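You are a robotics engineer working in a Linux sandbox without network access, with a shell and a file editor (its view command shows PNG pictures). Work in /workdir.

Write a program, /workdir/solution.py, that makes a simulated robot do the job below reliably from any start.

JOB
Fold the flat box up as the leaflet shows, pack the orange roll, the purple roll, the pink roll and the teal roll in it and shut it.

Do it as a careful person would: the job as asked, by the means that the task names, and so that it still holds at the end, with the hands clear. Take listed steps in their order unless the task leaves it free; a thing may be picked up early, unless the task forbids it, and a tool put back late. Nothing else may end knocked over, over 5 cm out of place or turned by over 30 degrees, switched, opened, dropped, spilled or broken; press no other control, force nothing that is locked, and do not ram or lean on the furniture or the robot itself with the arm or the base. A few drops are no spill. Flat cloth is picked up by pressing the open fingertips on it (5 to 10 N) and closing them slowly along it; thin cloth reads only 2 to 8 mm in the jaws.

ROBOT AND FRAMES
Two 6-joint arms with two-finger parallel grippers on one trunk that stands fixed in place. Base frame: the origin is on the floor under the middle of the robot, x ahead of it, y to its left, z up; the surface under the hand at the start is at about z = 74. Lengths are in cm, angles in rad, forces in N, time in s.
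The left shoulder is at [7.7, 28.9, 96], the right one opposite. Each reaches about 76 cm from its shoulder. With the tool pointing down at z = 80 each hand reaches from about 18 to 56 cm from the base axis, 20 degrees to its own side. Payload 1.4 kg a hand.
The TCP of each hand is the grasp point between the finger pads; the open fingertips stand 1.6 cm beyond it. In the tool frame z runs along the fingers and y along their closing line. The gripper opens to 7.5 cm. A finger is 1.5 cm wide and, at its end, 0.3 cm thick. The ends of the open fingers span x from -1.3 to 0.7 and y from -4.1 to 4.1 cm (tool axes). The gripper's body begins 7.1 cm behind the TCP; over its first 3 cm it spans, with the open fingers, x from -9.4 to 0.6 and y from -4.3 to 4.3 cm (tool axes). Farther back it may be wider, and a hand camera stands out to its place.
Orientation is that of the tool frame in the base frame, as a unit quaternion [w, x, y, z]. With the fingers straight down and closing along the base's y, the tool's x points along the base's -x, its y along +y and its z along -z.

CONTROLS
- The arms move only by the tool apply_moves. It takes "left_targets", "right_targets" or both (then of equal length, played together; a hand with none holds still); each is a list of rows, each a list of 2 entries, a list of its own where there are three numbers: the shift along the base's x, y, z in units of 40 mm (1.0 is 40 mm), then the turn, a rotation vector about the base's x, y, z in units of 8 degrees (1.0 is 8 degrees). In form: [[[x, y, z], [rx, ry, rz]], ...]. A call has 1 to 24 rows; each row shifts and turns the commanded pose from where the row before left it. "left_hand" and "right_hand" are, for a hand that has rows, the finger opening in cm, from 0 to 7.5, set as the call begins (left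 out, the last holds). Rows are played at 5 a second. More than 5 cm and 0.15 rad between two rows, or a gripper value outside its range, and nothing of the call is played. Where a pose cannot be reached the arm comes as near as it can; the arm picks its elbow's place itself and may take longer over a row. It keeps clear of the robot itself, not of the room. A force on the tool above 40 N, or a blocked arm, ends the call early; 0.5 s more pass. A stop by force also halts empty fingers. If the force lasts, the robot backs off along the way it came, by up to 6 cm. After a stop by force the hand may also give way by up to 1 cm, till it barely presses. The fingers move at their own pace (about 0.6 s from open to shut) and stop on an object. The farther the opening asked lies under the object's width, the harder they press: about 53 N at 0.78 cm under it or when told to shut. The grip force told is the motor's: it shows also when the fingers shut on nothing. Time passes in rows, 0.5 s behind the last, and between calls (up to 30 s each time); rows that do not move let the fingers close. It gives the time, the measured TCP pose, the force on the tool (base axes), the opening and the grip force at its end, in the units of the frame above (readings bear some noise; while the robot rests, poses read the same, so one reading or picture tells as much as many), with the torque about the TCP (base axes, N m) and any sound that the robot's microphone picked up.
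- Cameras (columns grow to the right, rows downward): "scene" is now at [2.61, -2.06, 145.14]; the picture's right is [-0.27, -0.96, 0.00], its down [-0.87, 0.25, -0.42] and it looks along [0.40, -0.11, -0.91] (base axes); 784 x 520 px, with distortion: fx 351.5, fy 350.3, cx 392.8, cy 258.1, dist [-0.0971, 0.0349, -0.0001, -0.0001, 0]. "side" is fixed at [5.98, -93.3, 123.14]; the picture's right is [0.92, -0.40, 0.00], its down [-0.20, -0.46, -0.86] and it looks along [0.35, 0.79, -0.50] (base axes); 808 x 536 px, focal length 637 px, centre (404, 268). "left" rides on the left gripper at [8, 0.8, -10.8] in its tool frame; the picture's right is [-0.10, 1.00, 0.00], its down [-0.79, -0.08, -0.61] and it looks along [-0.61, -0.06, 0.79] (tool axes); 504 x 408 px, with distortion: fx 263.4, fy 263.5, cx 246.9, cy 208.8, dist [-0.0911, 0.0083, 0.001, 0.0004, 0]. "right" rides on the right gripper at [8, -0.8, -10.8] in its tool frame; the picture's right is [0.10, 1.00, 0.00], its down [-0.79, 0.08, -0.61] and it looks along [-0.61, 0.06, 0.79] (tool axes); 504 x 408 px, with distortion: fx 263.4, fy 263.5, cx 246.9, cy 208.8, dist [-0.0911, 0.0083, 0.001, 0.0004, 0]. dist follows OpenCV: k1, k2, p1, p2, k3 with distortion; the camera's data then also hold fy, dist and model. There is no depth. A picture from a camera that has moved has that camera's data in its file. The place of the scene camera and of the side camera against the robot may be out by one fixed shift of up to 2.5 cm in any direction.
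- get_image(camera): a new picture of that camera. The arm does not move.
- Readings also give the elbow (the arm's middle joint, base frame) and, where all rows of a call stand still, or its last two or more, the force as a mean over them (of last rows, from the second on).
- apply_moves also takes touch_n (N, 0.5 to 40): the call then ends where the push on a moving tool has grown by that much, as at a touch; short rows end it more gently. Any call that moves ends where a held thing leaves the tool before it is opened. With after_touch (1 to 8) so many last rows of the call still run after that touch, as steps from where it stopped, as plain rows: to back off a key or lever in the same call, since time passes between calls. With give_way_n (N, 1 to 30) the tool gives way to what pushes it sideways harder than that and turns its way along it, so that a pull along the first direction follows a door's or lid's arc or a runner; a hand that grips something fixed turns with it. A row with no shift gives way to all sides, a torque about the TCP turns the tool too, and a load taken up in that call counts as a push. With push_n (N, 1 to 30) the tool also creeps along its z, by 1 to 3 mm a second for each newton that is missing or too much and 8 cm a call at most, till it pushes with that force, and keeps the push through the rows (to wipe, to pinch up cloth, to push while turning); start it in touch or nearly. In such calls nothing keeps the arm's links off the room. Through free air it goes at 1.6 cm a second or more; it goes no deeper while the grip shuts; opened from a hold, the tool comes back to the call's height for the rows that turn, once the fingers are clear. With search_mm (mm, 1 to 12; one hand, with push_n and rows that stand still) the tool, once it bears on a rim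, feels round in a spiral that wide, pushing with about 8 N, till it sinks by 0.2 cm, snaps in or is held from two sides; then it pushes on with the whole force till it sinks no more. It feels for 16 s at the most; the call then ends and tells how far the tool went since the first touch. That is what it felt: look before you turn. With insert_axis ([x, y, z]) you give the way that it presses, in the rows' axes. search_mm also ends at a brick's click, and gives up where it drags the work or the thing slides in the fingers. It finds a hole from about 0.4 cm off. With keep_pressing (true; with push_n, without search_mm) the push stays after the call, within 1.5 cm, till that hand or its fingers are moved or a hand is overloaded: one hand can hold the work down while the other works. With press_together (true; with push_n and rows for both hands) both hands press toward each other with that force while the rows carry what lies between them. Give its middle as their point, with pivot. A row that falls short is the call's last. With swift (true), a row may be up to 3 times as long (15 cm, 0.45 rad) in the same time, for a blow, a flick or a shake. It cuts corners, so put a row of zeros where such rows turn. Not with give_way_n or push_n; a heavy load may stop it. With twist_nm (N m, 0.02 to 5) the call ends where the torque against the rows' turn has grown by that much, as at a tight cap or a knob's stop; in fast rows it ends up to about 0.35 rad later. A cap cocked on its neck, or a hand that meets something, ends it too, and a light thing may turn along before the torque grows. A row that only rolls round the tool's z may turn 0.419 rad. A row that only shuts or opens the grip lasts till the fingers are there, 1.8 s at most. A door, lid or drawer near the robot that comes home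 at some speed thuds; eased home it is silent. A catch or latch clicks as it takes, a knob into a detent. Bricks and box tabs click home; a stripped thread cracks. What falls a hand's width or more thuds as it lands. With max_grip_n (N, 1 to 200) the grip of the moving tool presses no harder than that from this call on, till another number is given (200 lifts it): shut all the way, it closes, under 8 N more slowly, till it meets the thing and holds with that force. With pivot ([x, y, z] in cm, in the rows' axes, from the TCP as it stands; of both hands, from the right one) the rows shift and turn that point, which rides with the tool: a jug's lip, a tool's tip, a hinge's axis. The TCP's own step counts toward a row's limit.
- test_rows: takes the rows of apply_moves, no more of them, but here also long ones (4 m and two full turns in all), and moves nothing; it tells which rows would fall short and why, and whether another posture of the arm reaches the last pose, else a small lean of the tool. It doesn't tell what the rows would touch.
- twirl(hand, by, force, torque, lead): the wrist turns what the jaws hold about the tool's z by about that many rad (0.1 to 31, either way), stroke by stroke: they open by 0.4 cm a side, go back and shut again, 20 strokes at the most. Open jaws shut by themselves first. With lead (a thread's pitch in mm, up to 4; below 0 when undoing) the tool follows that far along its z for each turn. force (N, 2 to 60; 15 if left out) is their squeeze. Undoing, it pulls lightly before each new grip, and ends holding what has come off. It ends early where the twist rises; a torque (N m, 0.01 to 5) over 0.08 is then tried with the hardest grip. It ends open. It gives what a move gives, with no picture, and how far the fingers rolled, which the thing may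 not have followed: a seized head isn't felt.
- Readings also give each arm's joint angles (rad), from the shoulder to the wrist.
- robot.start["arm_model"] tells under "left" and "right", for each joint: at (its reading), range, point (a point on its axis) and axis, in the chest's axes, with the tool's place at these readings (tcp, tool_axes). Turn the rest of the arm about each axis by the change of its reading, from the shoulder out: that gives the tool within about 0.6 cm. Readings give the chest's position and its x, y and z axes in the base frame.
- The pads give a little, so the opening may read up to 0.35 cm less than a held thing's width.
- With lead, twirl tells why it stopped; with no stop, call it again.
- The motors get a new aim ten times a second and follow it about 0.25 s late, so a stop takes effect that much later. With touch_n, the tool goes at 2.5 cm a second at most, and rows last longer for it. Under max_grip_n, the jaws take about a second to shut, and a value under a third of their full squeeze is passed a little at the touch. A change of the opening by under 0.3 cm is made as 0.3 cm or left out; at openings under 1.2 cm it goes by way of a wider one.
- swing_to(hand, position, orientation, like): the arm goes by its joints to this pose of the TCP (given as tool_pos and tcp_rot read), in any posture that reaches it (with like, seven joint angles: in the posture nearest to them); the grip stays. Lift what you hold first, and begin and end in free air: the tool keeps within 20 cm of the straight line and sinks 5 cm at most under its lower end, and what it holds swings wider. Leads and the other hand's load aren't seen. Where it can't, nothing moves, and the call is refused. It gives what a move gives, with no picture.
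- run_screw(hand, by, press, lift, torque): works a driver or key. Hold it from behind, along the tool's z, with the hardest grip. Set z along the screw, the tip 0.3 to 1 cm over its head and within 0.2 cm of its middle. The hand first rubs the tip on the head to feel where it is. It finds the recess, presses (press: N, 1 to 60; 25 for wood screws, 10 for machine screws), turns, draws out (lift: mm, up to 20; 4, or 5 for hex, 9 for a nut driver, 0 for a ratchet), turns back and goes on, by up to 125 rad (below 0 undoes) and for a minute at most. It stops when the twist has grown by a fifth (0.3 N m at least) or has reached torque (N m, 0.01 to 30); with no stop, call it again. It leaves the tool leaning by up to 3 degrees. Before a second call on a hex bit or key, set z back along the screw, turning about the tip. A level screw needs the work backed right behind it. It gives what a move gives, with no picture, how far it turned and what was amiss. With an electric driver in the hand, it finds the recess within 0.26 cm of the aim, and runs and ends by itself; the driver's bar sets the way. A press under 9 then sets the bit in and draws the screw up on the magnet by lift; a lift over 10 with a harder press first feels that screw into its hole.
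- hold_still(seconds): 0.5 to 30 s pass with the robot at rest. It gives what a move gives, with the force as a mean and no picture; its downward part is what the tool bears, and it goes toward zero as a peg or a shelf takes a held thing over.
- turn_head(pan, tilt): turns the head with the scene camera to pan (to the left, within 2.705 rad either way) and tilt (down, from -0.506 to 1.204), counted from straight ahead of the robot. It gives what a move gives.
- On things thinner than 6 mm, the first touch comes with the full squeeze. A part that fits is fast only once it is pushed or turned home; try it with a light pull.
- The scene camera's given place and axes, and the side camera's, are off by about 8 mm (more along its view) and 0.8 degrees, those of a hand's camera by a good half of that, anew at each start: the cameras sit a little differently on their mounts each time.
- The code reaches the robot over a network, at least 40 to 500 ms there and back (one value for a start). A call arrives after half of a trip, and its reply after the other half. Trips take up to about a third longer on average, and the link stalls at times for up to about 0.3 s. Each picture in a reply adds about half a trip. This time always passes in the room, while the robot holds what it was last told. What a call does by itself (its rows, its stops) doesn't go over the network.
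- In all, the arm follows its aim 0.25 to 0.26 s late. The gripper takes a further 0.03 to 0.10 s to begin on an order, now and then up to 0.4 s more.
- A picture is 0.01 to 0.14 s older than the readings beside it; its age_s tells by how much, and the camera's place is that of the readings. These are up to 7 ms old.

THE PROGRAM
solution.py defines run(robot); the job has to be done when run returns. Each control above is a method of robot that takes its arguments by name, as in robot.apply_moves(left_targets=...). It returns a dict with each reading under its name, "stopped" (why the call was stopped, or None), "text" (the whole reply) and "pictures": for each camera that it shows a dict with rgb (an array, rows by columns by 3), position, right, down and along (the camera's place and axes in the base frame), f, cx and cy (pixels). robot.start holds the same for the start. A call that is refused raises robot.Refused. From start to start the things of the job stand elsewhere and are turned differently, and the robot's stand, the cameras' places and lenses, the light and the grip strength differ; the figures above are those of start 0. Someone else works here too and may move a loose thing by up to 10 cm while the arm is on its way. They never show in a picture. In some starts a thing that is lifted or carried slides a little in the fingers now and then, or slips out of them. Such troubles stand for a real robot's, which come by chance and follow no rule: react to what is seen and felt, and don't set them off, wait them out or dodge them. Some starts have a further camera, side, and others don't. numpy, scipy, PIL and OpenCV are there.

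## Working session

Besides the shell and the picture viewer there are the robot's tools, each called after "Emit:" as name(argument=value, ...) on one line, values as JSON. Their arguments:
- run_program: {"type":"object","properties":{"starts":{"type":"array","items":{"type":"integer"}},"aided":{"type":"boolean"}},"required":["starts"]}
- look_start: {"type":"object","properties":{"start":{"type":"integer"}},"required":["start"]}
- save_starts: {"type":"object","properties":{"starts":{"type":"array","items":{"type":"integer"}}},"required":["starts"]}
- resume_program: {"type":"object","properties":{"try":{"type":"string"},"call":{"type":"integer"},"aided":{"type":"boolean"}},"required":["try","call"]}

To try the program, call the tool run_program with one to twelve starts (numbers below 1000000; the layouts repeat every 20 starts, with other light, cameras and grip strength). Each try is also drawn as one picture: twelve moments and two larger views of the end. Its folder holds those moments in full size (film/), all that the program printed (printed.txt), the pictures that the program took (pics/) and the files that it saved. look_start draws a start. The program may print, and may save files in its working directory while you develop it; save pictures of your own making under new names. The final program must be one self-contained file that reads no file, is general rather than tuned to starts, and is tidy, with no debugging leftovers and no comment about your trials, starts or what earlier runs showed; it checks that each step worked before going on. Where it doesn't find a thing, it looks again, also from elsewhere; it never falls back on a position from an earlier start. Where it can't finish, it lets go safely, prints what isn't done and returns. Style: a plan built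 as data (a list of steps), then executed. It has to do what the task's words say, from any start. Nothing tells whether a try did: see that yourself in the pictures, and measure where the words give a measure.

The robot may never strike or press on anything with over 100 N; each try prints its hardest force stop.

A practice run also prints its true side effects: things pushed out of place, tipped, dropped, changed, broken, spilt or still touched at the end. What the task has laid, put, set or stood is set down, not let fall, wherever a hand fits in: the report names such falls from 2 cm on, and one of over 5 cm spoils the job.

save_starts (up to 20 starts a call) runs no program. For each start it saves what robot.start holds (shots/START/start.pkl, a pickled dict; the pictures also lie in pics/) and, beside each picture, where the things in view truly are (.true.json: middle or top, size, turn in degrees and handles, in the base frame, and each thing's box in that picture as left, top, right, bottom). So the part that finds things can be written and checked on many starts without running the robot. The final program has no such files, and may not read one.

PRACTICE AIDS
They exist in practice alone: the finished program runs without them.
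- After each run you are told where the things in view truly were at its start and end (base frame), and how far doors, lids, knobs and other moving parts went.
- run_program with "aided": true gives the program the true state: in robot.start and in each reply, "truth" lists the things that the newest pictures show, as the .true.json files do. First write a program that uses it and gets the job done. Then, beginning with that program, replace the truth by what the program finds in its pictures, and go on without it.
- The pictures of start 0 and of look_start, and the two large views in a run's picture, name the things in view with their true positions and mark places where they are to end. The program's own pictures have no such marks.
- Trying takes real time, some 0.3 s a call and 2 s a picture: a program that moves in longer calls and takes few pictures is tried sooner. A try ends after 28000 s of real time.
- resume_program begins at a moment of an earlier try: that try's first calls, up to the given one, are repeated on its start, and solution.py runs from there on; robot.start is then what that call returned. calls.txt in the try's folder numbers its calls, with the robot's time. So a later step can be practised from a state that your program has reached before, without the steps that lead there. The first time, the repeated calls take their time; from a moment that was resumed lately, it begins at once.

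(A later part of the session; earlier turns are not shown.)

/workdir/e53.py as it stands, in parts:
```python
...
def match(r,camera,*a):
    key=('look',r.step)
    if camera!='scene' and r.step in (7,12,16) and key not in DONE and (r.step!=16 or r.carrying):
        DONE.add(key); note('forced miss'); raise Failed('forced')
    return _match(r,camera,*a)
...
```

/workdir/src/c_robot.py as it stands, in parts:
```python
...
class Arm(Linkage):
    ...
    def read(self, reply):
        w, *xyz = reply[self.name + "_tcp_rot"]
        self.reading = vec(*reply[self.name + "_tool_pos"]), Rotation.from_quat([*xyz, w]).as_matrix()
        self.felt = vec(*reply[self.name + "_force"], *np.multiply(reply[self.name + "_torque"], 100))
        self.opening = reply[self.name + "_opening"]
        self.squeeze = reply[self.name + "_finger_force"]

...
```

```bash
cd /workdir; for s in 120 122 124 127 128 129 131 134 137 138 139; do echo "--- $s"; awk '/^== (19|20) tow|^== 15 tow/{p=1} /^== 1[6-9] (pack|see)/{p=0} p' runs/122_start$s/notes.txt | grep -v "^==\|out of time\|done\|before aside\|^ASIDE" | head -19 | cut -c1-130; done
```

```text
--- 120
tow [ 38.4 -13.3  -6.9] [ 34.5 -12.   -5. ] right 0
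1313 after aside B35,-13,-6 d0.3,-0.8,-0.4
rolls -3.5,-3.5 3.2,-3.3 -3.4,3.5 2.9,3.5
shut (0, 1) [-3.   9.5  2.6] [ 0.2 -0.6 -0.7]
1342 pre bw91/90 lid57/53 flap56/64 B35,-12,-5 d0.6,-0.5,-0.4
FAILED the left arm cannot reach there
1342 failed B35,-12,-5 d0.6,-0.5,-0.4
shut (0, 1) [3.  9.5 2.6] [ 0.  -0.7 -0.7]
1375 tuck (0, -1) flap56/59 B36,-11,-5 d0.8,-0.6,0.0
STOP 1387 stopped in row 5 (left hand): the held thing left the tool; the commanded pose is now the measured one
1394 tuck (0, -1) bw82/90 lid70/65 flap4/40 B36,-11,-6 d0.0,0.1,-0.8
1412 tuck (0, -1) lid68/61 flap-40/90 B35,-11,-4 d0.3,-0.4,0.1
STOP 1424 stopped in row 5 (left hand): the held thing left the tool; the commanded pose is now the measured one
STOP 1430 stopped in row 5 (left hand): the held thing left the tool; the commanded pose is now the measured one
STOP 1437 stopped in row 4 (left hand): the held thing left the tool; the commanded pose is now the measured one
1440 tuck (0, -1) bw61/90 lid67/41 nwg88/85 flap-39/80 B35,-5,-5 d0.7,0.8,-0.9
FAILED the flap does not go in
1440 failed B35,-5,-5 d0.7,0.8,-0.9
shut (0, 1) [0.  9.5 2.6] [ 0.1 -0.7 -0.7]
--- 122
tow [ 40.8 -10.6  -0.3] [ 37.5 -12.   -5. ] left 0
1235 after aside B40,-11,-4 d1.2,0.3,0.2
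rolls -3.5,-3.4 3.2,-3.0 -3.2,3.4 2.9,3.9
shut (0, 1) [3.  9.5 2.6] [ 0.  -0.7 -0.7]
1261 pre fbe90/89 bw91/90 lid56/57 flap55/60 B40,-10,-7 d1.0,0.3,0.1
TRIAL (10, -1) 2 from 57 55 to 72 101
1274 pre bw85/90 lid64/61 flap56/53 B40,-10,-8 d0.3,0.8,-0.3
TRIAL (10, -1) 3.1 from 58 56 to 71 55
1287 pre B40,-10,-9 d0.1,1.0,-0.2
TRIAL (30, -1) 2 from 58 56 to 75 95
1300 pre lid67/65 flap56/56 B40,-11,-9 d0.0,0.5,-0.2
TRIAL (30, -1) 3.1 from 61 56 to 81 35
1313 tuck (10, -1) lid70/65 flap44/55 B40,-11,-9 d1.4,-0.4,0.0
STOP 1324 stopped in row 5 (left hand): the held thing left the tool; the commanded pose is now the measured one
1332 tuck (10, -1) fs89/89 bw82/90 flap-4/39 B40,-11,-8 d0.4,0.8,-0.1
1353 tuck (10, -1) bw75/90 lid64/56 flap-44/90 B40,-9,-7 d0.1,1.4,-0.6
1379 tuck (10, -1) bw65/90 lid65/41 fwg87/84 B40,-5,-6 d0.2,2.1,0.4
FAILED the flap does not go in
1379 failed B40,-5,-6 d0.2,2.1,0.4
--- 124
tow [ 38.6 -11.4  -1.9] [ 37.5 -14.  -10. ] right 0
1958 after aside B37,-14,-9 d-0.6,0.0,0.6
rolls -3.6,-2.8 2.8,-2.9 -3.2,3.3 2.7,2.6
shut (0, 1) [3.  9.5 2.6] [ 0.3 -0.6 -0.7]
1987 pre bw91/90 lid57/58 flap55/57 B37,-13,-11 d-0.1,-0.1,0.1
TRIAL (10, -1) 2 from 57 55 to 71 100
2000 pre bw85/90 lid66/63 flap56/60 B37,-13,-12 d0.1,-0.4,-0.6
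TRIAL (10, -1) 3.1 from 61 56 to 69 51
STOP 2010 stopped in row 5 (left hand): the held thing left the tool; the commanded pose is now the measured one
2014 pre bw82/90 lid64/58 flap49/57 B37,-13,-12 d0.0,0.3,0.1
TRIAL (30, -1) 2 from 56 49 to 79 56
2026 pre lid66/61 flap56/58 B37,-13,-10 d-0.8,0.3,-0.4
TRIAL (30, -1) 3.1 from 57 56 to 76 75
2038 tuck (10, -1) flap56/68 B38,-13,-10 d0.1,-0.6,-0.5
2056 tuck (10, -1) flap4/42 B38,-13,-10 d-0.8,0.9,0.0
STOP 2079 stopped in row 5 (left hand): the held thing left the tool; the commanded pose is now the measured one
2082 tuck (10, -1) bw57/90 lid63/80 flap-13/37 B38,-5,-10 d1.1,1.1,-0.5
2111 tuck (10, -1) fs92/89 ns92/89 flap-9/33 B36,1,-10 d0.6,1.5,-0.6
FAILED the flap does not go in
--- 127
tow [ 38. -12.  -6.] [ 34.5 -14.   -5. ] left 0
1315 after aside B35,-14,-4 d0.5,0.2,0.7
rolls -11.1,33.2 -11.4,24.7 -2.6,32.9 -2.9,24.3
tow [ 35.  -13.4  -4.7] [ 39. -12.  -5.] right 0
1407 after aside wt92/89 iw87/89 B39,-12,-5 d-0.2,0.0,0.3
rolls -3.2,-3.5 2.9,-3.8 -3.3,3.1 2.9,2.5
shut (0, 1) [-3.   9.5  2.6] [ 0.2 -0.6 -0.7]
1436 pre bw91/90 lid58/59 flap56/59 B39,-12,-3 d0.2,0.1,0.2
TRIAL (10, -1) 3.1 from 58 56 to 64 123
1449 pre bw78/90 lid61/50 flap67/81 B39,-9,-4 d0.6,0.3,0.0
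TRIAL (10, -1) 2 from 50 67 to 72 88
1462 pre bw83/90 lid66/63 flap67/65 B40,-11,-4 d0.6,0.2,0.0
TRIAL (30, -1) 3.1 from 60 67 to 88 93
1475 pre lid72/68 flap67/75 B40,-12,-6 d0.7,-0.3,-0.1
TRIAL (30, -1) 2 from 65 67 to 73 104
1488 tuck (10, -1) B40,-12,-6 d0.5,-0.4,0.1
1511 tuck (10, -1) bw88/90 lid93/93 nwg87/81 flap85/52 B40,-12,-6 d0.6,-0.3,0.5
1519 shut bw88/87 flap85/85 B40,-12,-6 d0.0,0.1,-0.1
--- 128
tow [ 40.  -16.7  -6.4] [ 37.5 -18.    0. ] right 0
1492 after aside B39,-18,0 d1.3,0.4,1.4
rolls -4.2,25.9 -3.2,17.3 4.3,26.9 5.4,18.4
tow [ 37.4 -18.7  -1.7] [ 34.5 -18.  -10. ] right 0
1592 after aside B37,-19,-9 d1.5,0.3,0.7
rolls -3.4,-3.2 2.9,-3.2 -3.6,3.0 2.7,2.4
shut (0, 1) [0.  9.5 2.6] [ 0.3 -0.6 -0.7]
1621 pre bw91/90 lid58/59 B37,-18,-8 d1.0,1.0,1.4
TRIAL (20, -1) 3.1 from 59 56 to 66 118
1633 pre bw84/90 lid64/59 flap64/66 B37,-17,-9 d1.2,0.9,1.0
TRIAL (20, -1) 2 from 58 64 to 72 93
1647 pre lid66/67 flap64/60 B37,-18,-10 d1.2,0.3,0.5
TRIAL (30, -1) 3.1 from 60 64 to 69 114
1660 pre flap65/66 B37,-18,-10 d1.1,0.7,1.4
TRIAL (30, -1) 2 from 60 65 to 74 93
1672 tuck (20, -1) lid66/64 B37,-18,-10 d0.9,0.5,1.1
1696 tuck (20, -1) fwg88/86 flap70/71 B38,-18,-12 d1.0,0.7,1.1
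1713 tuck (20, -1) bw87/90 lid94/87 flap85/57 B38,-18,-12 d1.1,0.6,0.5
1720 shut bw87/85 lid94/82 B38,-18,-12 d0.8,1.0,0.2
--- 129
tow [ 41.5 -12.1   2.4] [ 37.5 -12.   -5. ] right 0
1291 after aside B37,-11,-3 d-0.6,0.7,1.4
rolls -3.2,-3.5 3.1,-3.4 -3.2,3.5 3.5,3.1
shut (0, 1) [0.  9.5 2.6] [ 0.  -0.7 -0.7]
1320 pre bw91/90 lid58/60 B38,-10,-4 d-0.8,1.0,1.2
TRIAL (10, -1) 2 from 58 56 to 71 97
1331 pre bw85/90 lid66/64 B38,-10,-4 d-1.2,1.4,1.1
TRIAL (10, -1) 3.1 from 61 56 to 70 103
1342 pre lid67/67 flap57/49 B38,-10,-4 d-1.3,1.4,1.8
TRIAL (30, -1) 2 from 62 57 to 80 57
1353 pre flap57/46 B38,-10,-4 d-1.3,1.5,2.1
TRIAL (30, -1) 3.1 from 62 57 to 70 112
1364 tuck (10, -1) lid70/67 flap62/64 B38,-10,-5 d-0.6,0.7,1.5
STOP 1377 stopped in row 5 (left hand): the held thing left the tool; the commanded pose is now the measured one
1383 tuck (10, -1) nwg89/87 flap16/40 B38,-10,-3 d-1.2,1.4,1.3
1399 tuck (10, -1) bw81/90 lid68/64 flap-5/41 B38,-11,-3 d-1.4,1.7,1.3
STOP 1421 stopped in row 4 (left hand): the held thing left the tool; the commanded pose is now the measured one
FAILED the box is not seen where it should be
1426 failed bw56/90 lid60/70 B38,-3,-5 d-1.4,9.3,-0.7
--- 131
tow [ 39.4 -13.8  -0.6] [ 37.5 -16.  -10. ] right 0
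1513 after aside B39,-15,-7 d1.2,0.9,1.8
rolls -3.3,-3.4 3.5,-3.1 -3.1,3.9 3.5,2.7
shut (0, 1) [0.  9.5 2.6] [ 0.2 -0.6 -0.7]
1541 pre bw91/90 lid57/56 flap56/64 B39,-14,-7 d0.5,1.3,1.7
TRIAL (20, -1) 2 from 58 56 to 73 98
1554 pre bw85/90 lid65/63 flap56/54 B40,-14,-7 d0.0,1.8,2.2
STOP 1560 stopped in row 4 (left hand): the held thing left the tool; the commanded pose is now the measured one
TRIAL (20, -1) 3.1 from 60 56 to 65 122
1566 pre bw80/90 lid65/57 flap68/75 B40,-13,-8 d1.0,1.7,1.9
TRIAL (30, -1) 2 from 54 68 to 73 99
1578 pre bw83/90 lid64/62 flap68/66 B40,-14,-8 d-0.1,1.7,1.3
TRIAL (30, -1) 3.1 from 58 68 to 63 125
1590 tuck (20, -1) bw76/90 lid64/49 flap72/53 B40,-12,-7 d0.1,2.2,2.0
1607 tuck (20, -1) bw87/90 lid95/89 flap85/59 B39,-13,-6 d-0.1,1.8,2.0
1614 shut bw87/87 lid95/94 flap85/85 B39,-13,-6 d0.9,0.9,1.1
--- 134
tow [ 37.4 -13.5  -5.9] [ 34.5 -14.    0. ] right 0
1179 after aside B35,-14,0 d0.1,0.0,0.6
rolls -3.2,-3.4 3.3,-3.4 -3.3,3.3 2.9,3.0
shut (0, 1) [-3.   9.5  2.6] [-0.  -0.7 -0.7]
1208 pre bw91/90 lid59/59 flap55/53 B35,-14,0 d0.1,0.3,-0.2
TRIAL (10, -1) 3.1 from 59 55 to 76 5
1219 pre bw84/90 lid68/65 flap26/41 B35,-14,-2 d0.5,0.0,0.2
TRIAL (10, -1) 2 from 62 26 to 75 17
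1230 pre flap24/36 B35,-14,-2 d0.2,0.4,0.1
TRIAL (30, -1) 3.1 from 61 24 to 87 2
1241 pre flap19/40 B35,-14,-2 d0.4,0.0,-0.1
TRIAL (30, -1) 2 from 61 19 to 79 8
1252 tuck (10, -1) flap19/45 B35,-14,-2 d0.4,0.0,0.4
1268 tuck (10, -1) bw75/90 lid64/47 flap-43/45 B36,-11,-2 d-0.4,2.0,0.1
1292 tuck (10, -1) bw81/90 lid68/63 flap-43/91 B36,-13,-2 d-0.3,0.8,-0.2
STOP 1303 stopped in row 5 (left hand): the held thing left the tool; the commanded pose is now the measured one
STOP 1306 stopped in row 5 (left hand): the held thing left the tool; the commanded pose is now the measured one
STOP 1316 stopped in row 4 (left hand): the held thing left the tool; the commanded pose is now the measured one
1319 tuck (10, -1) bw61/90 lid67/47 flap-43/56 B36,-8,-3 d-0.5,2.4,0.1
--- 137
tow [ 39.5 -11.6  -7.2] [ 37.5 -14.    0. ] right 0
1316 after aside B37,-14,1 d-0.6,0.1,1.1
rolls -3.3,-3.2 3.1,-3.6 -3.5,3.2 2.7,2.5
shut (-10, 1) [-3.   9.5  2.6] [-0.  -0.7 -0.7]
1345 pre fbe90/89 bw91/90 lid64/61 B37,-14,1 d-0.4,0.2,1.1
TRIAL (10, -1) 2 from 64 56 to 70 101
1358 pre bw87/90 lid68/68 flap56/56 B37,-14,0 d-0.4,-0.3,0.9
TRIAL (10, -1) 3.1 from 65 56 to 76 24
1371 pre lid73/71 flap30/35 B37,-14,0 d-0.7,0.3,1.0
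TRIAL (30, -1) 2 from 68 30 to 79 -0
1384 pre flap19/35 B37,-14,0 d-0.5,0.3,0.6
TRIAL (30, -1) 3.1 from 68 19 to 89 -4
1397 tuck (10, -1) bw84/90 fwg88/86 nwg88/86 flap16/39 B37,-14,1 d-0.2,-0.4,0.0
1422 tuck (10, -1) fbe87/89 bw64/90 lid65/44 flap-10/39 B37,-7,-2 d-1.2,1.9,0.5
STOP 1437 stopped in row 3 (left hand): the held thing left the tool; the commanded pose is now the measured one
1449 tuck (10, -1) bw54/90 lid55/77 flap32/43 B38,3,-5 d-0.6,2.5,0.3
STOP 1454 stopped in row 5 (left hand): the held thing left the tool; the commanded pose is now the measured one
FAILED the box is not seen where it should be
1478 failed bw39/90 lid52/70 flap62/43 B41,16,-5 d1.6,16.2,0.3
--- 138
tow [ 38.6 -11.8  -2.6] [ 34.5 -14.   -5. ] left 0
1311 after aside B35,-14,-6 d-0.5,-0.5,-1.9
rolls -2.9,36.7 -2.2,28.1 5.7,37.5 6.4,28.9
tow [ 34.8 -13.1  -4. ] [ 39. -14.  -5.] right 0
1411 after aside wt90/89 iw89/89 B38,-15,-8 d-1.2,-1.0,-2.2
rolls -2.6,-3.2 3.1,-3.2 -3.3,3.1 2.9,3.6
shut (-10, 1) [0.  9.5 2.6] [ 0.2 -0.6 -0.7]
1440 pre fbe90/89 bw91/90 lid56/59 flap54/57 B38,-14,-10 d-0.2,-1.2,-1.9
TRIAL (10, -1) 2 from 57 54 to 70 99
1453 pre bw85/90 lid66/63 flap55/54 B38,-14,-12 d-0.5,-0.9,-2.1
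TRIAL (10, -1) 3.1 from 61 55 to 70 97
1466 pre lid68/68 flap55/44 B38,-15,-12 d-1.2,-0.3,-1.1
TRIAL (30, -1) 2 from 63 55 to 78 55
1479 pre lid69/72 flap55/49 B38,-15,-12 d-1.4,-0.2,-1.8
TRIAL (30, -1) 3.1 from 63 55 to 72 91
1492 tuck (10, -1) lid70/68 flap55/55 B38,-15,-12 d-0.5,-1.1,-1.9
STOP 1507 stopped in row 5 (left hand): the held thing left the tool; the commanded pose is now the measured one
1511 tuck (10, -1) bw81/90 lid68/63 fwg87/86 flap1/44 B39,-15,-13 d-0.4,-1.0,-2.1
1529 tuck (10, -1) flap-6/54 B39,-15,-13 d-0.9,-0.6,-1.6
--- 139
tow [42.3 -7.7 21. ] [ 37.5 -12.   -5. ] left 0
1382 after aside B38,-11,-4 d0.8,0.4,0.8
rolls -3.4,-2.7 4.5,-2.4 -3.1,3.4 3.1,3.5
nudge purple right -20 1.5
shut (0, 1) [-3.   9.5  2.6] [ 0.1 -0.7 -0.7]
1427 pre bw91/90 lid58/60 B38,-10,-3 d0.3,0.3,1.2
TRIAL (10, -1) 2 from 59 57 to 71 82
1439 pre lid67/70 flap58/53 B38,-11,-3 d-0.2,0.4,0.7
TRIAL (10, -1) 3.1 from 65 58 to 67 47
1450 pre bw84/90 lid64/60 flap58/58 B38,-10,-4 d0.4,0.8,1.2
TRIAL (30, -1) 2 from 57 58 to 77 72
1462 pre lid70/70 B38,-11,-4 d0.3,0.2,1.4
TRIAL (30, -1) 3.1 from 65 58 to 70 100
1473 tuck (10, -1) B38,-11,-4 d0.6,0.0,0.6
1489 tuck (10, -1) lid74/71 fwg88/87 nwg90/86 flap6/32 B38,-12,-4 d-0.1,0.6,0.5
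1506 tuck (10, -1) flap-6/31 B38,-12,-4 d-0.2,0.8,0.8
1530 tuck (10, -1) lid69/65 flap-1/38 B38,-10,-2 d-0.6,1.3,1.3
FAILED the flap does not go in
1530 failed B38,-10,-2 d-0.6,1.3,1.3
```

```bash
cd /workdir; cat > t52.py <<'EOF'
import glob,re
rows=[]
for d in sorted(glob.glob('runs/11[46]_*')+glob.glob('runs/122_*')):
    try: L=open(d+'/log.txt').read().split('\n')
    except OSError: continue
    T={}; tr=None; rest=None; prev=None
    for l in L:
        if l.startswith('#'):
            if re.match(r'# \d+ -?\d+ [-\d.]+ [-\d.]+ [-\d.]+$',l): tr=l.split()[1:]
            if ' tuck (' in l: rest=T.get('flap')
            continue
        if '|' in l:
            for k,v in re.findall(r'(bw|lid|flap)(-?\d+)',l.split('|')[1]): T[k]=int(v)
        if ' go:' in l and tr:
            e=re.findall(r' e(\S+)',l)
            if len(e)<2: continue
            cur=[float(x) for x in e[0].split(',')],float(e[1].split(',')[1])
            if tr[0]=='70': push=cur,T['flap']
            if tr[0]=='82' and rest and rest>44: rows.append((T['flap'],T['bw']+T['lid']-90,d[5:].replace('start',''),rest,tr[3],cur,push))
            tr=None
for r in sorted(rows): print(f'flap{r[0]} th{r[1]} {r[2]} rest{r[3]} p{r[4]} y{r[5][0][1]} z{r[5][0][2]} R{r[5][1]} d{r[5][0][1]-r[5][1]:.1f} | at push flap{r[6][1]} y{r[6][0][0][1]}')
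EOF
python3 t52.py; grep -h "springs open" runs/1[01]*/printed.txt | wc -l; grep -l "springs open" runs/*/printed.txt
```

```text
flap8 th88 122_120 rest56 p4.3 y2.1 z-1.2 R0.1 d2.0 | at push flap33 y1.6
flap11 th88 122_124 rest56 p4.3 y2.4 z-1.0 R-0.1 d2.5 | at push flap38 y1.9
flap15 th87 122_129 rest63 p4.3 y2.4 z-0.9 R-0.1 d2.5 | at push flap43 y1.5
flap17 th87 122_139 rest58 p4.3 y2.3 z-0.9 R-0.8 d3.1 | at push flap33 y1.8
flap26 th87 114_62 rest57 p4.3 y0.5 z0.7 R0.1 d0.4 | at push flap58 y1.1
flap27 th87 114_62 rest57 p5.5 y0.6 z0.8 R0.0 d0.6 | at push flap44 y0.8
flap28 th83 122_138 rest55 p4.3 y2.1 z-0.1 R-0.7 d2.8 | at push flap52 y1.1
flap41 th86 114_62 rest57 p6.8 y-3.8 z1.3 R2.0 d-5.8 | at push flap44 y-4.5
flap65 th80 114_62 rest56 p4.3 y0.2 z2.2 R0.6 d-0.4 | at push flap61 y1.1
flap65 th80 114_62 rest56 p5.5 y0.1 z2.2 R0.1 d0.0 | at push flap65 y0.8
flap65 th80 114_62 rest56 p6.8 y0.2 z2.3 R0.0 d0.2 | at push flap65 y0.5
flap84 th79 116_92 rest56 p4.3 y-0.6 z0.5 R0.2 d-0.8 | at push flap85 y-0.3
flap85 th79 114_61 rest57 p4.3 y0.3 z0.7 R0.2 d0.1 | at push flap82 y0.7
flap85 th79 116_94 rest54 p4.3 y-0.2 z0.5 R0.3 d-0.5 | at push flap84 y0.1
flap85 th80 116_89 rest54 p4.3 y0.0 z0.8 R0.1 d-0.1 | at push flap83 y0.3
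flap85 th93 122_128 rest85 p4.3 y-2.6 z0.1 R0.2 d-2.8 | at push flap85 y-3.1
flap87 th79 122_127 rest67 p4.3 y0.0 z0.7 R-0.1 d0.1 | at push flap87 y0.4
flap87 th80 114_76 rest55 p4.3 y0.1 z0.7 R0.1 d0.0 | at push flap91 y0.2
flap91 th86 116_93 rest57 p4.3 y-0.1 z-0.2 R-0.2 d0.1 | at push flap91 y0.2
flap94 th86 114_63 rest56 p4.3 y-0.2 z-0.1 R0.3 d-0.5 | at push flap92 y0.5
flap94 th86 116_80 rest54 p4.3 y0.1 z-0.8 R0.3 d-0.2 | at push flap97 y0.2
flap95 th85 114_75 rest55 p4.3 y0.1 z-0.4 R0.4 d-0.3 | at push flap96 y0.3
flap95 th85 116_84 rest56 p4.3 y0.0 z-0.5 R0.0 d0.0 | at push flap96 y0.1
flap96 th86 122_131 rest72 p4.3 y-1.2 z-0.2 R0.4 d-1.6 | at push flap101 y-1.1
flap97 th86 122_128 rest70 p4.3 y-0.5 z-0.2 R0.2 d-0.7 | at push flap94 y-0.3
flap98 th83 116_92 rest56 p5.5 y-1.1 z-0.2 R0.1 d-1.2 | at push flap98 y-0.7
flap98 th85 116_98 rest55 p4.3 y0.0 z-0.4 R-0.1 d0.1 | at push flap98 y0.2
flap98 th86 116_91 rest56 p4.3 y0.4 z-0.3 R0.4 d0.0 | at push flap97 y0.7
flap100 th84 116_89 rest54 p5.5 y-0.3 z-0.2 R0.0 d-0.3 | at push flap100 y0.0
flap102 th85 116_99 rest58 p4.3 y-0.2 z-0.6 R0.3 d-0.5 | at push flap101 y0.1
flap104 th84 114_68 rest57 p4.3 y0.2 z-0.2 R0.4 d-0.2 | at push flap103 y0.8
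flap105 th82 116_90 rest56 p4.3 y-0.1 z-0.3 R0.1 d-0.2 | at push flap101 y0.3
flap107 th83 114_76 rest55 p5.5 y-0.3 z-0.3 R0.1 d-0.4 | at push flap107 y0.0
flap107 th85 116_87 rest55 p4.3 y-0.2 z-0.5 R0.1 d-0.3 | at push flap102 y0.4
flap109 th84 114_61 rest57 p5.5 y-0.3 z-0.2 R0.1 d-0.4 | at push flap110 y0.3
flap110 th83 116_94 rest54 p5.5 y-0.7 z-0.3 R0.3 d-1.0 | at push flap107 y-0.3
flap110 th85 114_77 rest56 p4.3 y-0.3 z-0.6 R0.0 d-0.3 | at push flap108 y0.3
flap111 th84 122_127 rest67 p5.5 y-0.5 z-0.3 R0.0 d-0.5 | at push flap113 y0.0
flap117 th80 122_128 rest65 p5.5 y-1.0 z0.8 R0.2 d-1.2 | at push flap119 y-0.7
flap117 th81 122_128 rest65 p6.8 y-0.6 z0.8 R0.1 d-0.7 | at push flap117 y-0.3
flap119 th78 122_128 rest65 p4.3 y-1.4 z1.0 R0.3 d-1.7 | at push flap120 y-1.1
1
runs/109_start14/printed.txt
runs/121_start101/printed.txt
runs/121_start115/printed.txt
runs/122_start128/printed.txt
```

```bash
cd /workdir; awk '/^== 10 /{p=1} p' runs/122_start133/notes.txt | cut -c1-170 | grep -v "^brace\|^FOLD" | head -60; sed -n 1,222p src/g_front.py
```

```text
== 10 fold the front wall up call 468
room ['plan_thumb'] 0 0.98 [ 36. -26.  -5.]
slide [ 38.8 -25.7  -6.4] [ 36.   -26.    -6.41] {'right': array([0., 0., 0.])}
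thumb ['wall top', 'inner wall'] right -3 0 1 38.0 rest 0 inset 2.5 depth 0.0
thumb ['wall top', 'inner wall'] right -1.5 0 1 38.0 rest 0 inset 2.5 depth 0.0
thumb ['wall top', 'inner wall'] right -1.5 0 1 38.0 rest 12 inset 2.5 depth 0.8
thumb ['wall top', 'inner wall'] right -1.5 0 1 38.0 rest 14 inset 2.6 depth 0.9
room ['plan_raise', 'plan_roll'] 0 0.53 [ 33. -24. -30.]
slide [ 36.2 -28.1  -5.1] [ 33. -24. -30.] {'right': array([  4., -19.,   0.]), 'left': array([-0., 11.,  0.])}
slide [ 33.6 -25.  -23.5] [ 33. -24. -30.] {'right': array([  4., -19.,   0.]), 'left': array([-0., 11.,  0.])}
slide [ 33.5 -24.3 -26.2] [ 33.   -24.   -26.18] {'right': array([0., 0., 0.])}
room ['plan_raise'] 0 0.89 [ 34.5 -26.  -35. ]
slide [ 33.6 -24.  -25.6] [ 34.5 -26.  -35. ] {'right': array([  4., -19.,   0.]), 'left': array([-0., 11.,  0.])}
raise left 0 -30 1 20 1.3
roll left 0 -30 1
689 front fw18/11 wt7/57 iw50/5 B34,-25,-33 d0.0,-0.1,-0.4
room ['plan_raise', 'plan_roll'] 0.65 0.78 [ 33. -20. -10.]
slide [ 34.4 -25.2 -32.6] [ 33. -20. -10.] {'right': array([  4., -26.,   0.]), 'left': array([4., 4., 0.])}
slide [ 33.1 -21.3 -16.1] [ 33. -20. -10.] {'right': array([  4., -30.,   0.]), 'left': array([-0.,  4.,  0.])}
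raise left 0 -30 1 25 2.2
roll left -1.5 -10 1
798 front fw26/26 wt5/48 iw43/4 B33,-20,-13 d-0.1,-0.3,-0.6
798 done 2043s cpu 368 B33,-20,-13 d-0.1,-0.3,-0.6
== 11 roll the inner wall in and lock its tabs call 798
roll left 0 -20 1
800 front B33,-20,-13 d0.0,-0.2,-0.9
STOP 811 stopped in row 2 (right hand): the force on the tool passed its limit at 40 N (the readings are from after the
STOP 826 stopped in row 2 (left hand): the held thing left the tool; the commanded pose is now the measured one
STOP 834 stopped in row 4 (left hand): the held thing left the tool; the commanded pose is now the measured one
875 rolled fs87/89 ns86/89 ffe88/89 fw81/52 wt0/57 iw123/40 B33,-20,-13 d0.3,-0.7,0.3
FAILED the tabs do not go into their slots
875 failed B33,-20,-13 d0.3,-0.7,0.3
roll left 0 -20 1
889 front ffe84/89 fw52/56 wt0/29 iw74/4 B33,-20,-13 d0.3,-0.1,-0.5
room ['plan_raise', 'plan_roll'] 0.0 0.8 [ 34.5 -18.   -5. ]
slide [ 32.6 -19.8 -12.5] [ 34.5 -18.   -5. ] {'right': array([  0., -30.,   0.]), 'left': array([4., 4., 0.])}
raise left 0 -30 1 30 2.2
FAILED the fingers missed the inner wall
934 failed B34,-18,-6 d-0.3,-0.3,0.3
roll left 0 -10 1
954 front wt2/57 iw74/12 B33,-17,-6 d0.0,0.1,-0.4
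STOP 988 stopped in row 3 (left hand): the held thing left the tool; the commanded pose is now the measured one
1013 rolled ffe89/89 nbe87/91 fw83/52 wt17/57 iw117/40 B33,-18,-4 d0.1,-0.4,0.3
FAILED the tabs do not go into their slots
1013 failed B33,-18,-4 d0.1,-0.4,0.3
slide [ 32.8 -17.7  -4.3] [ 36.   -20.    -4.26] {'right': array([-3., -0.,  0.])}
roll left 0 -20 1
1040 front ffe84/89 fw52/48 iw80/43 B35,-20,-5 d0.0,0.1,-0.2
STOP 1065 stopped in row 2 (left hand): the held thing left the tool; the commanded pose is now the measured one
STOP 1069 stopped in row 2 (left hand): the held thing left the tool; the commanded pose is now the measured one
1087 rolled ffe89/89 fw84/52 wt31/57 iw108/40 B35,-19,-4 d0.1,-0.1,-0.6
FAILED the tabs do not go into their slots
1087 failed B35,-19,-4 d0.1,-0.1,-0.6
roll left 0 -20 1
1102 front ffe84/89 fw52/57 iw80/54 B35,-18,-4 d-0.1,0.0,-1.1
1143 rolled ffe89/89 fw85/52 wt34/57 iw106/40 B34,-18,-4 d0.1,0.0,-0.3
FAILED the tabs do not go into their slots
1143 failed B34,-18,-4 d0.1,0.0,-0.3
slide [ 34.2 -18.   -3.7] [ 36. -20. -15.] {'right': array([  0., -30.,   0.]), 'left': array([4., 4., 0.])}
room ['plan_roll'] 0.43 0.85 [ 31.5 -18.  -20. ]


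# ---------------------------------------------------------------- rolling the front wall over the ears

FRONT = ["front wall", "wall top", "inner wall"]
WALL_TOP = 4.22

# The outer finger holds the front wall while the inner one comes over it. Each row: the wall's angle, how far up it
# the outer fingertip is, the hand's roll, its opening, and the outward force and the torque that it exerts.
UNDER = vec(17, 3.1, -45, WIDE, 0, 0)
LIFTING = np.array([(47, 3.0, -49, WIDE, -4, 20), (66, 3.0, -54, WIDE, -5, 20), (85, 2.9, -58, WIDE, -5.5, 20),
                    (88, 2.7, -66, 6.6, -4, 14), (89, 2.7, -66, 5.8, -4, 14), (90, 2.7, -66, 5.0, -4, 14), (90, 2.7, -64, 4.3, -4, 14)])
ROLLING = np.array([(90, 2.7, -52, 3.7, -3, 12), (89, 2.7, -38, 3.5, -2, 12), (88, 2.7, -26, 3.4, -1, 12),
                    (88, 2.7, -16, 3.2, 0, 10), (88, 2.2, -5, 3.0, 0, 8)])
CLOSING = np.array([(89, height, 0, opening, -1, 8) for height, opening in ((2, 2.9), (1.7, 2.5), (1.5, 2.1), (1.5, 1.7), (1.5, 1.35))])
SHEARING = np.array([(90, 1.5, roll, 1 + roll / 30, -1, 8 + 5 * roll) for roll in (0, 4, 8, 12)])

LOCKED = dict.fromkeys(FRONT + ["far side", "near side", "far front ear", "near front ear"], 89)
# The three creases as the edge is taken, once the wall top is creased, and with the front wall raised.
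CLOSED, EASED, LIFTED = vec(6, 47, 12), vec(12, 60, 3), vec(52, 48, 0)


def front_shape(*angles):
    return dict(zip(FRONT, angles))


def front_bend(box):
    return box.angles["wall top"] + box.angles["inner wall"]


def base_hold(robot, arm, poses, press, ys):
    """Where the other hand can press the base down, out of the way of these poses; None if nowhere."""
    holds = (brace_pose(robot, robot.other(arm), [(x, y) for x in (0, -3, 3)], joints_of(arm, poses), press) for y in ys)
    return next((hold for hold in holds if hold is not None), None)


def hold_base(robot, pose):
    brace(robot, robot.arms["right"], pose, 20, .15 * robot.box.R[:, 1])


def front_cuts(robot):
    return [cut for cut in sections(robot, FRONT) if cut.arm.name == "left"]


def curled(roll):
    return vec(9, roll + 71, 10)


def front_grip(cut):
    """The roll with which the inner wall's edge is taken, how deep, and the creases' angles once it is held."""
    roll = np.clip(cut.rests.sum() - 90, -25, 15)
    closed = CLOSED if cut.rests[0] < 10 else cut.rests + vec(0, 90 + roll - cut.rests.sum(), 0)
    return closed.sum() - 90, pinch_depth(cut, closed.sum() - 90), closed


def plan_raise(robot):
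    rolls, cuts = np.arange(10, 31, 5), front_cuts(robot)
    first, depth, closed = front_grip(cuts[0])

    def pose(cut, angles, back=0):
        return cut.pinch(angles, angles.sum() - 90, depth, back)[0]

    def rate(cut):
        poses = [cut.pinch(cut.rests, first, depth, back)[0] for back in (6, 0)] + [pose(cut, LIFTED)]
        rooms = np.minimum.accumulate(cut.room(poses + [pose(cut, curled(roll)) for roll in rolls], 4, 0, NAMES))[3:]
        cut.most = rolls[rooms > 0].max(initial=0)
        return cut.most and (cut.most + 15 - abs(cut.lean) / 3 - abs(cut.along)) / 32

    rating, cut = best_of(cuts, rate)
    lifting = [pose(cut, EASED), pose(cut, LIFTED), pose(cut, LIFTED, 5)]
    curling = [pose(cut, closed, 7), pose(cut, curled(cut.most))]
    if rating <= 0:
        return 0, None
    holds = [base_hold(robot, cut.arm, curling + lifting, 20, (0, -2))] * 2
    if holds[0] is None:        # held far back, the base would rise with the front wall
        holds = base_hold(robot, cut.arm, curling + lifting[:1], 20, (-2, -4, -6)), base_hold(robot, cut.arm, lifting, 20, (0, -2, -4))
    return rating * all(hold is not None for hold in holds), (cut, holds)


def raise_front(robot):
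    """Pinch the inner wall's lifted edge, crease the wall top by it, and then the front wall."""
    let_go(robot)
    cut, holds = planned(robot, plan_raise)
    arm, over, (first, depth, closed) = cut.arm, curled(cut.most), front_grip(cut)
    note("raise", arm.name, cut.along, cut.lean, cut.flip, cut.most, round(depth, 1))
    hold_base(robot, holds[0])
    take_edge(robot, cut, first, depth, closed, 2)
    robot.box = robot.box.folded(front_shape(*closed))

    def bend(angles, force, twist):
        """How much higher than planned the hand stays."""
        goal = cut.pinch(angles, angles.sum() - 90, depth)[0]
        if arm.margin(arm.joints(*goal)) <= 0:
            return 0
        trace(angles.round(), np.round(force, 1))
        robot.move(arm, goal, step=.5, swing=5, load=cut.load(goal, cut.corners(angles)[1], force, twist), wait=2)
        return arm.now[0][2] - goal[0][2]

    push, high = 4, 0
    for angles in *np.linspace(closed, over, 6), over, over:
        high = bend(angles, (-4, -push), 20)
        push = np.clip(push + np.clip(max(6 - arm.felt[2], 3 * high), -1, 2), 3, 14)
    depth += np.clip(-high - .3, 0, 1.2)      # the front wall lay on the table, so a low hand holds the card that much deeper
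    if holds[1] is not holds[0]:
        bend(EASED, (0, 0), 5)
        hold_base(robot, holds[1])
    bend(EASED, (0, 3), 5)
    for angles in np.linspace(EASED, LIFTED, 4)[1:]:
        bend(angles, 4.8 * heading(angles[0] + 90), 0)
    rests = springs_back_to(np.maximum(over, LIFTED))
    bend(rests, (0, 0), 0)
    robot.move(arm, grip=4, wait=3)
    robot.box = robot.box.folded(front_shape(*rests))
    with contextlib.suppress(Stopped):
        robot.move(arm, cut.pinch(rests, rests.sum() - 90, depth, 5)[0], step=1.2)


def on_front(cut, angle, height, roll, opening, *_, back=0):
    """The hand with its outer finger against the front wall."""
    tip = height * heading(angle) + HALF * heading(angle - 90)
    corner = (WIDTH["front wall"] + .2) * heading(angle) + HALF * heading(angle - 90)
    tip = tip + heading(roll) * max(0, (corner - tip) @ heading(roll))
    return cut.pose(tip, roll, opening / 2, back)


def on_table(cut):
    """The hand with its outer fingertip on the table before the front wall."""
    return cut.pose(vec(4.3, .05), UNDER[2], WIDE / 2)


def plan_roll(robot):
    def poses(cut):
        return [on_front(cut, *UNDER, back=6)] + [on_front(cut, *stage) for stage in (UNDER, *LIFTING, *ROLLING, *SHEARING[::3])]

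    def rate(cut):
        room = cut.room(poses(cut), 5, 8, NAMES).min()
        return (room > 0) * (min(room, 1) + 2 - abs(cut.lean) / 20 - abs(cut.along) / 5) / 1.8

    rating, cut = best_of(front_cuts(robot), rate)
    hold = base_hold(robot, cut.arm, poses(cut)[::3] + poses(cut)[-1:], 20, (0, -2, -4, -6)) if rating > 0 else None
    return rating * (hold is not None), (cut, hold)


def face_front(robot):
    """Bring the left hand before the front wall and measure how that stands."""
    cut, hold = planned(robot, plan_roll)
    note("roll", cut.arm.name, cut.along, cut.lean, cut.flip)
    hold_base(robot, hold)
    robot.travel(cut.arm, on_front(cut, *UNDER, back=6), WIDE)
    guesses = [robot.box.folded(front_shape(wall, 50, inner)) for wall in (8, 25, 48) for inner in (3, 38)]
    robot.look("left", {"front wall": (0, 62), "inner wall": (-30, 70)}, guesses=guesses)
    bend = front_bend(robot.box)        # the wall top is too narrow to tell its two creases apart
    robot.box = robot.box.folded({"wall top": min(bend - 4, 57), "inner wall": max(4, bend - 57)})
    check(robot, "front")
    cut.aim()
    return cut


def roll_front(robot, cut):
    """Raise the front wall with one finger, turn the inner wall down with the other and squeeze the tabs home."""
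    arm = cut.arm
    cut.middle += UP * np.clip(robot.land(arm, on_table(cut)), -1.3, 1.3)
    robot.move(arm, on_front(cut, *UNDER), step=.5, wait=1)
    robot.settle(arm, .25, 2)
    robot.box = robot.box.folded(front_shape(50, 50, 40))
    effort, inward, push = 1, 0, 0

    def go(stage, **options):
        """Go to a stage, with the inward and the downward push; how far outward and upward of it the hand stays."""
        trace(stage, round(effort, 2), round(inward, 1), round(push, 1))
        goal = on_front(cut, *stage)
        force = effort * vec(stage[4], 6.7 * cos(stage[0])) - (1.5 * inward, push)
        load = cut.load(goal, (0, 0), force, effort * stage[5] + 5 * inward)
        with contextlib.suppress(Stopped):
            robot.move(arm, goal, step=.5, swing=4, load=load, **{"grip": stage[3], "squeeze": 200, "wait": 1, **options})
        error = arm.now[0] - goal[0] + TIP * (arm.now[1] - goal[1])[:, 2]
        return vec(error @ cut.out, error[2])

    more = 0
    for stage in LIFTING[:2]:
        for _ in range(4):
            effort = .75 * max(crease_torque("front wall", stage[0], cut.rests[0]) / 20, 0) + more
            behind = go(stage) @ heading(stage[0] - 90)
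            more = np.clip(more + .2 * behind, -.2, .7)
            if behind < .5:
                break
    effort = 1
    for stage in LIFTING[2:]:
        for _ in range(4):
            out, up = go(stage)
            astray = up - np.clip(up, -.8, .5)
            push = np.clip(push + np.clip(4 * astray, -1.5, 2.5), -8, 6)
            if out > .35:
                inward = min(inward + min(out, 1), 2)
            elif abs(astray) < .15:
                break
        if max(out, abs(up)) > 1.5:
            raise Failed("the front wall does not rise")
    push = max(push, 0)
    for stage in ROLLING:
        for _ in range(9 if stage[1] < 2.5 else 3):
            up = go(stage)[1]
            if up < .3:
                break
            push = min(push + min(3 * up, 2.5), 22)
        if up > 1.8:
            break
    if up > .6:
        raise Failed("the inner wall does not go down")
    push, inward = push / 2 * (up > -1), 0
    for stage in CLOSING:
        for _ in range(3):
            up = go(stage)[1]
            push = np.clip(push + np.clip(2 * up, -2, 2), -2, 15 if stage[3] > 2.2 else 4)
            if up < .4:
                break
    push = min(push, 2)
    for squeeze in (22, 35, 48):
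        go(SHEARING[0], grip=0, squeeze=squeeze, wait=5)
        if arm.opening < 1.15:
            break
    if arm.opening < .6:
```

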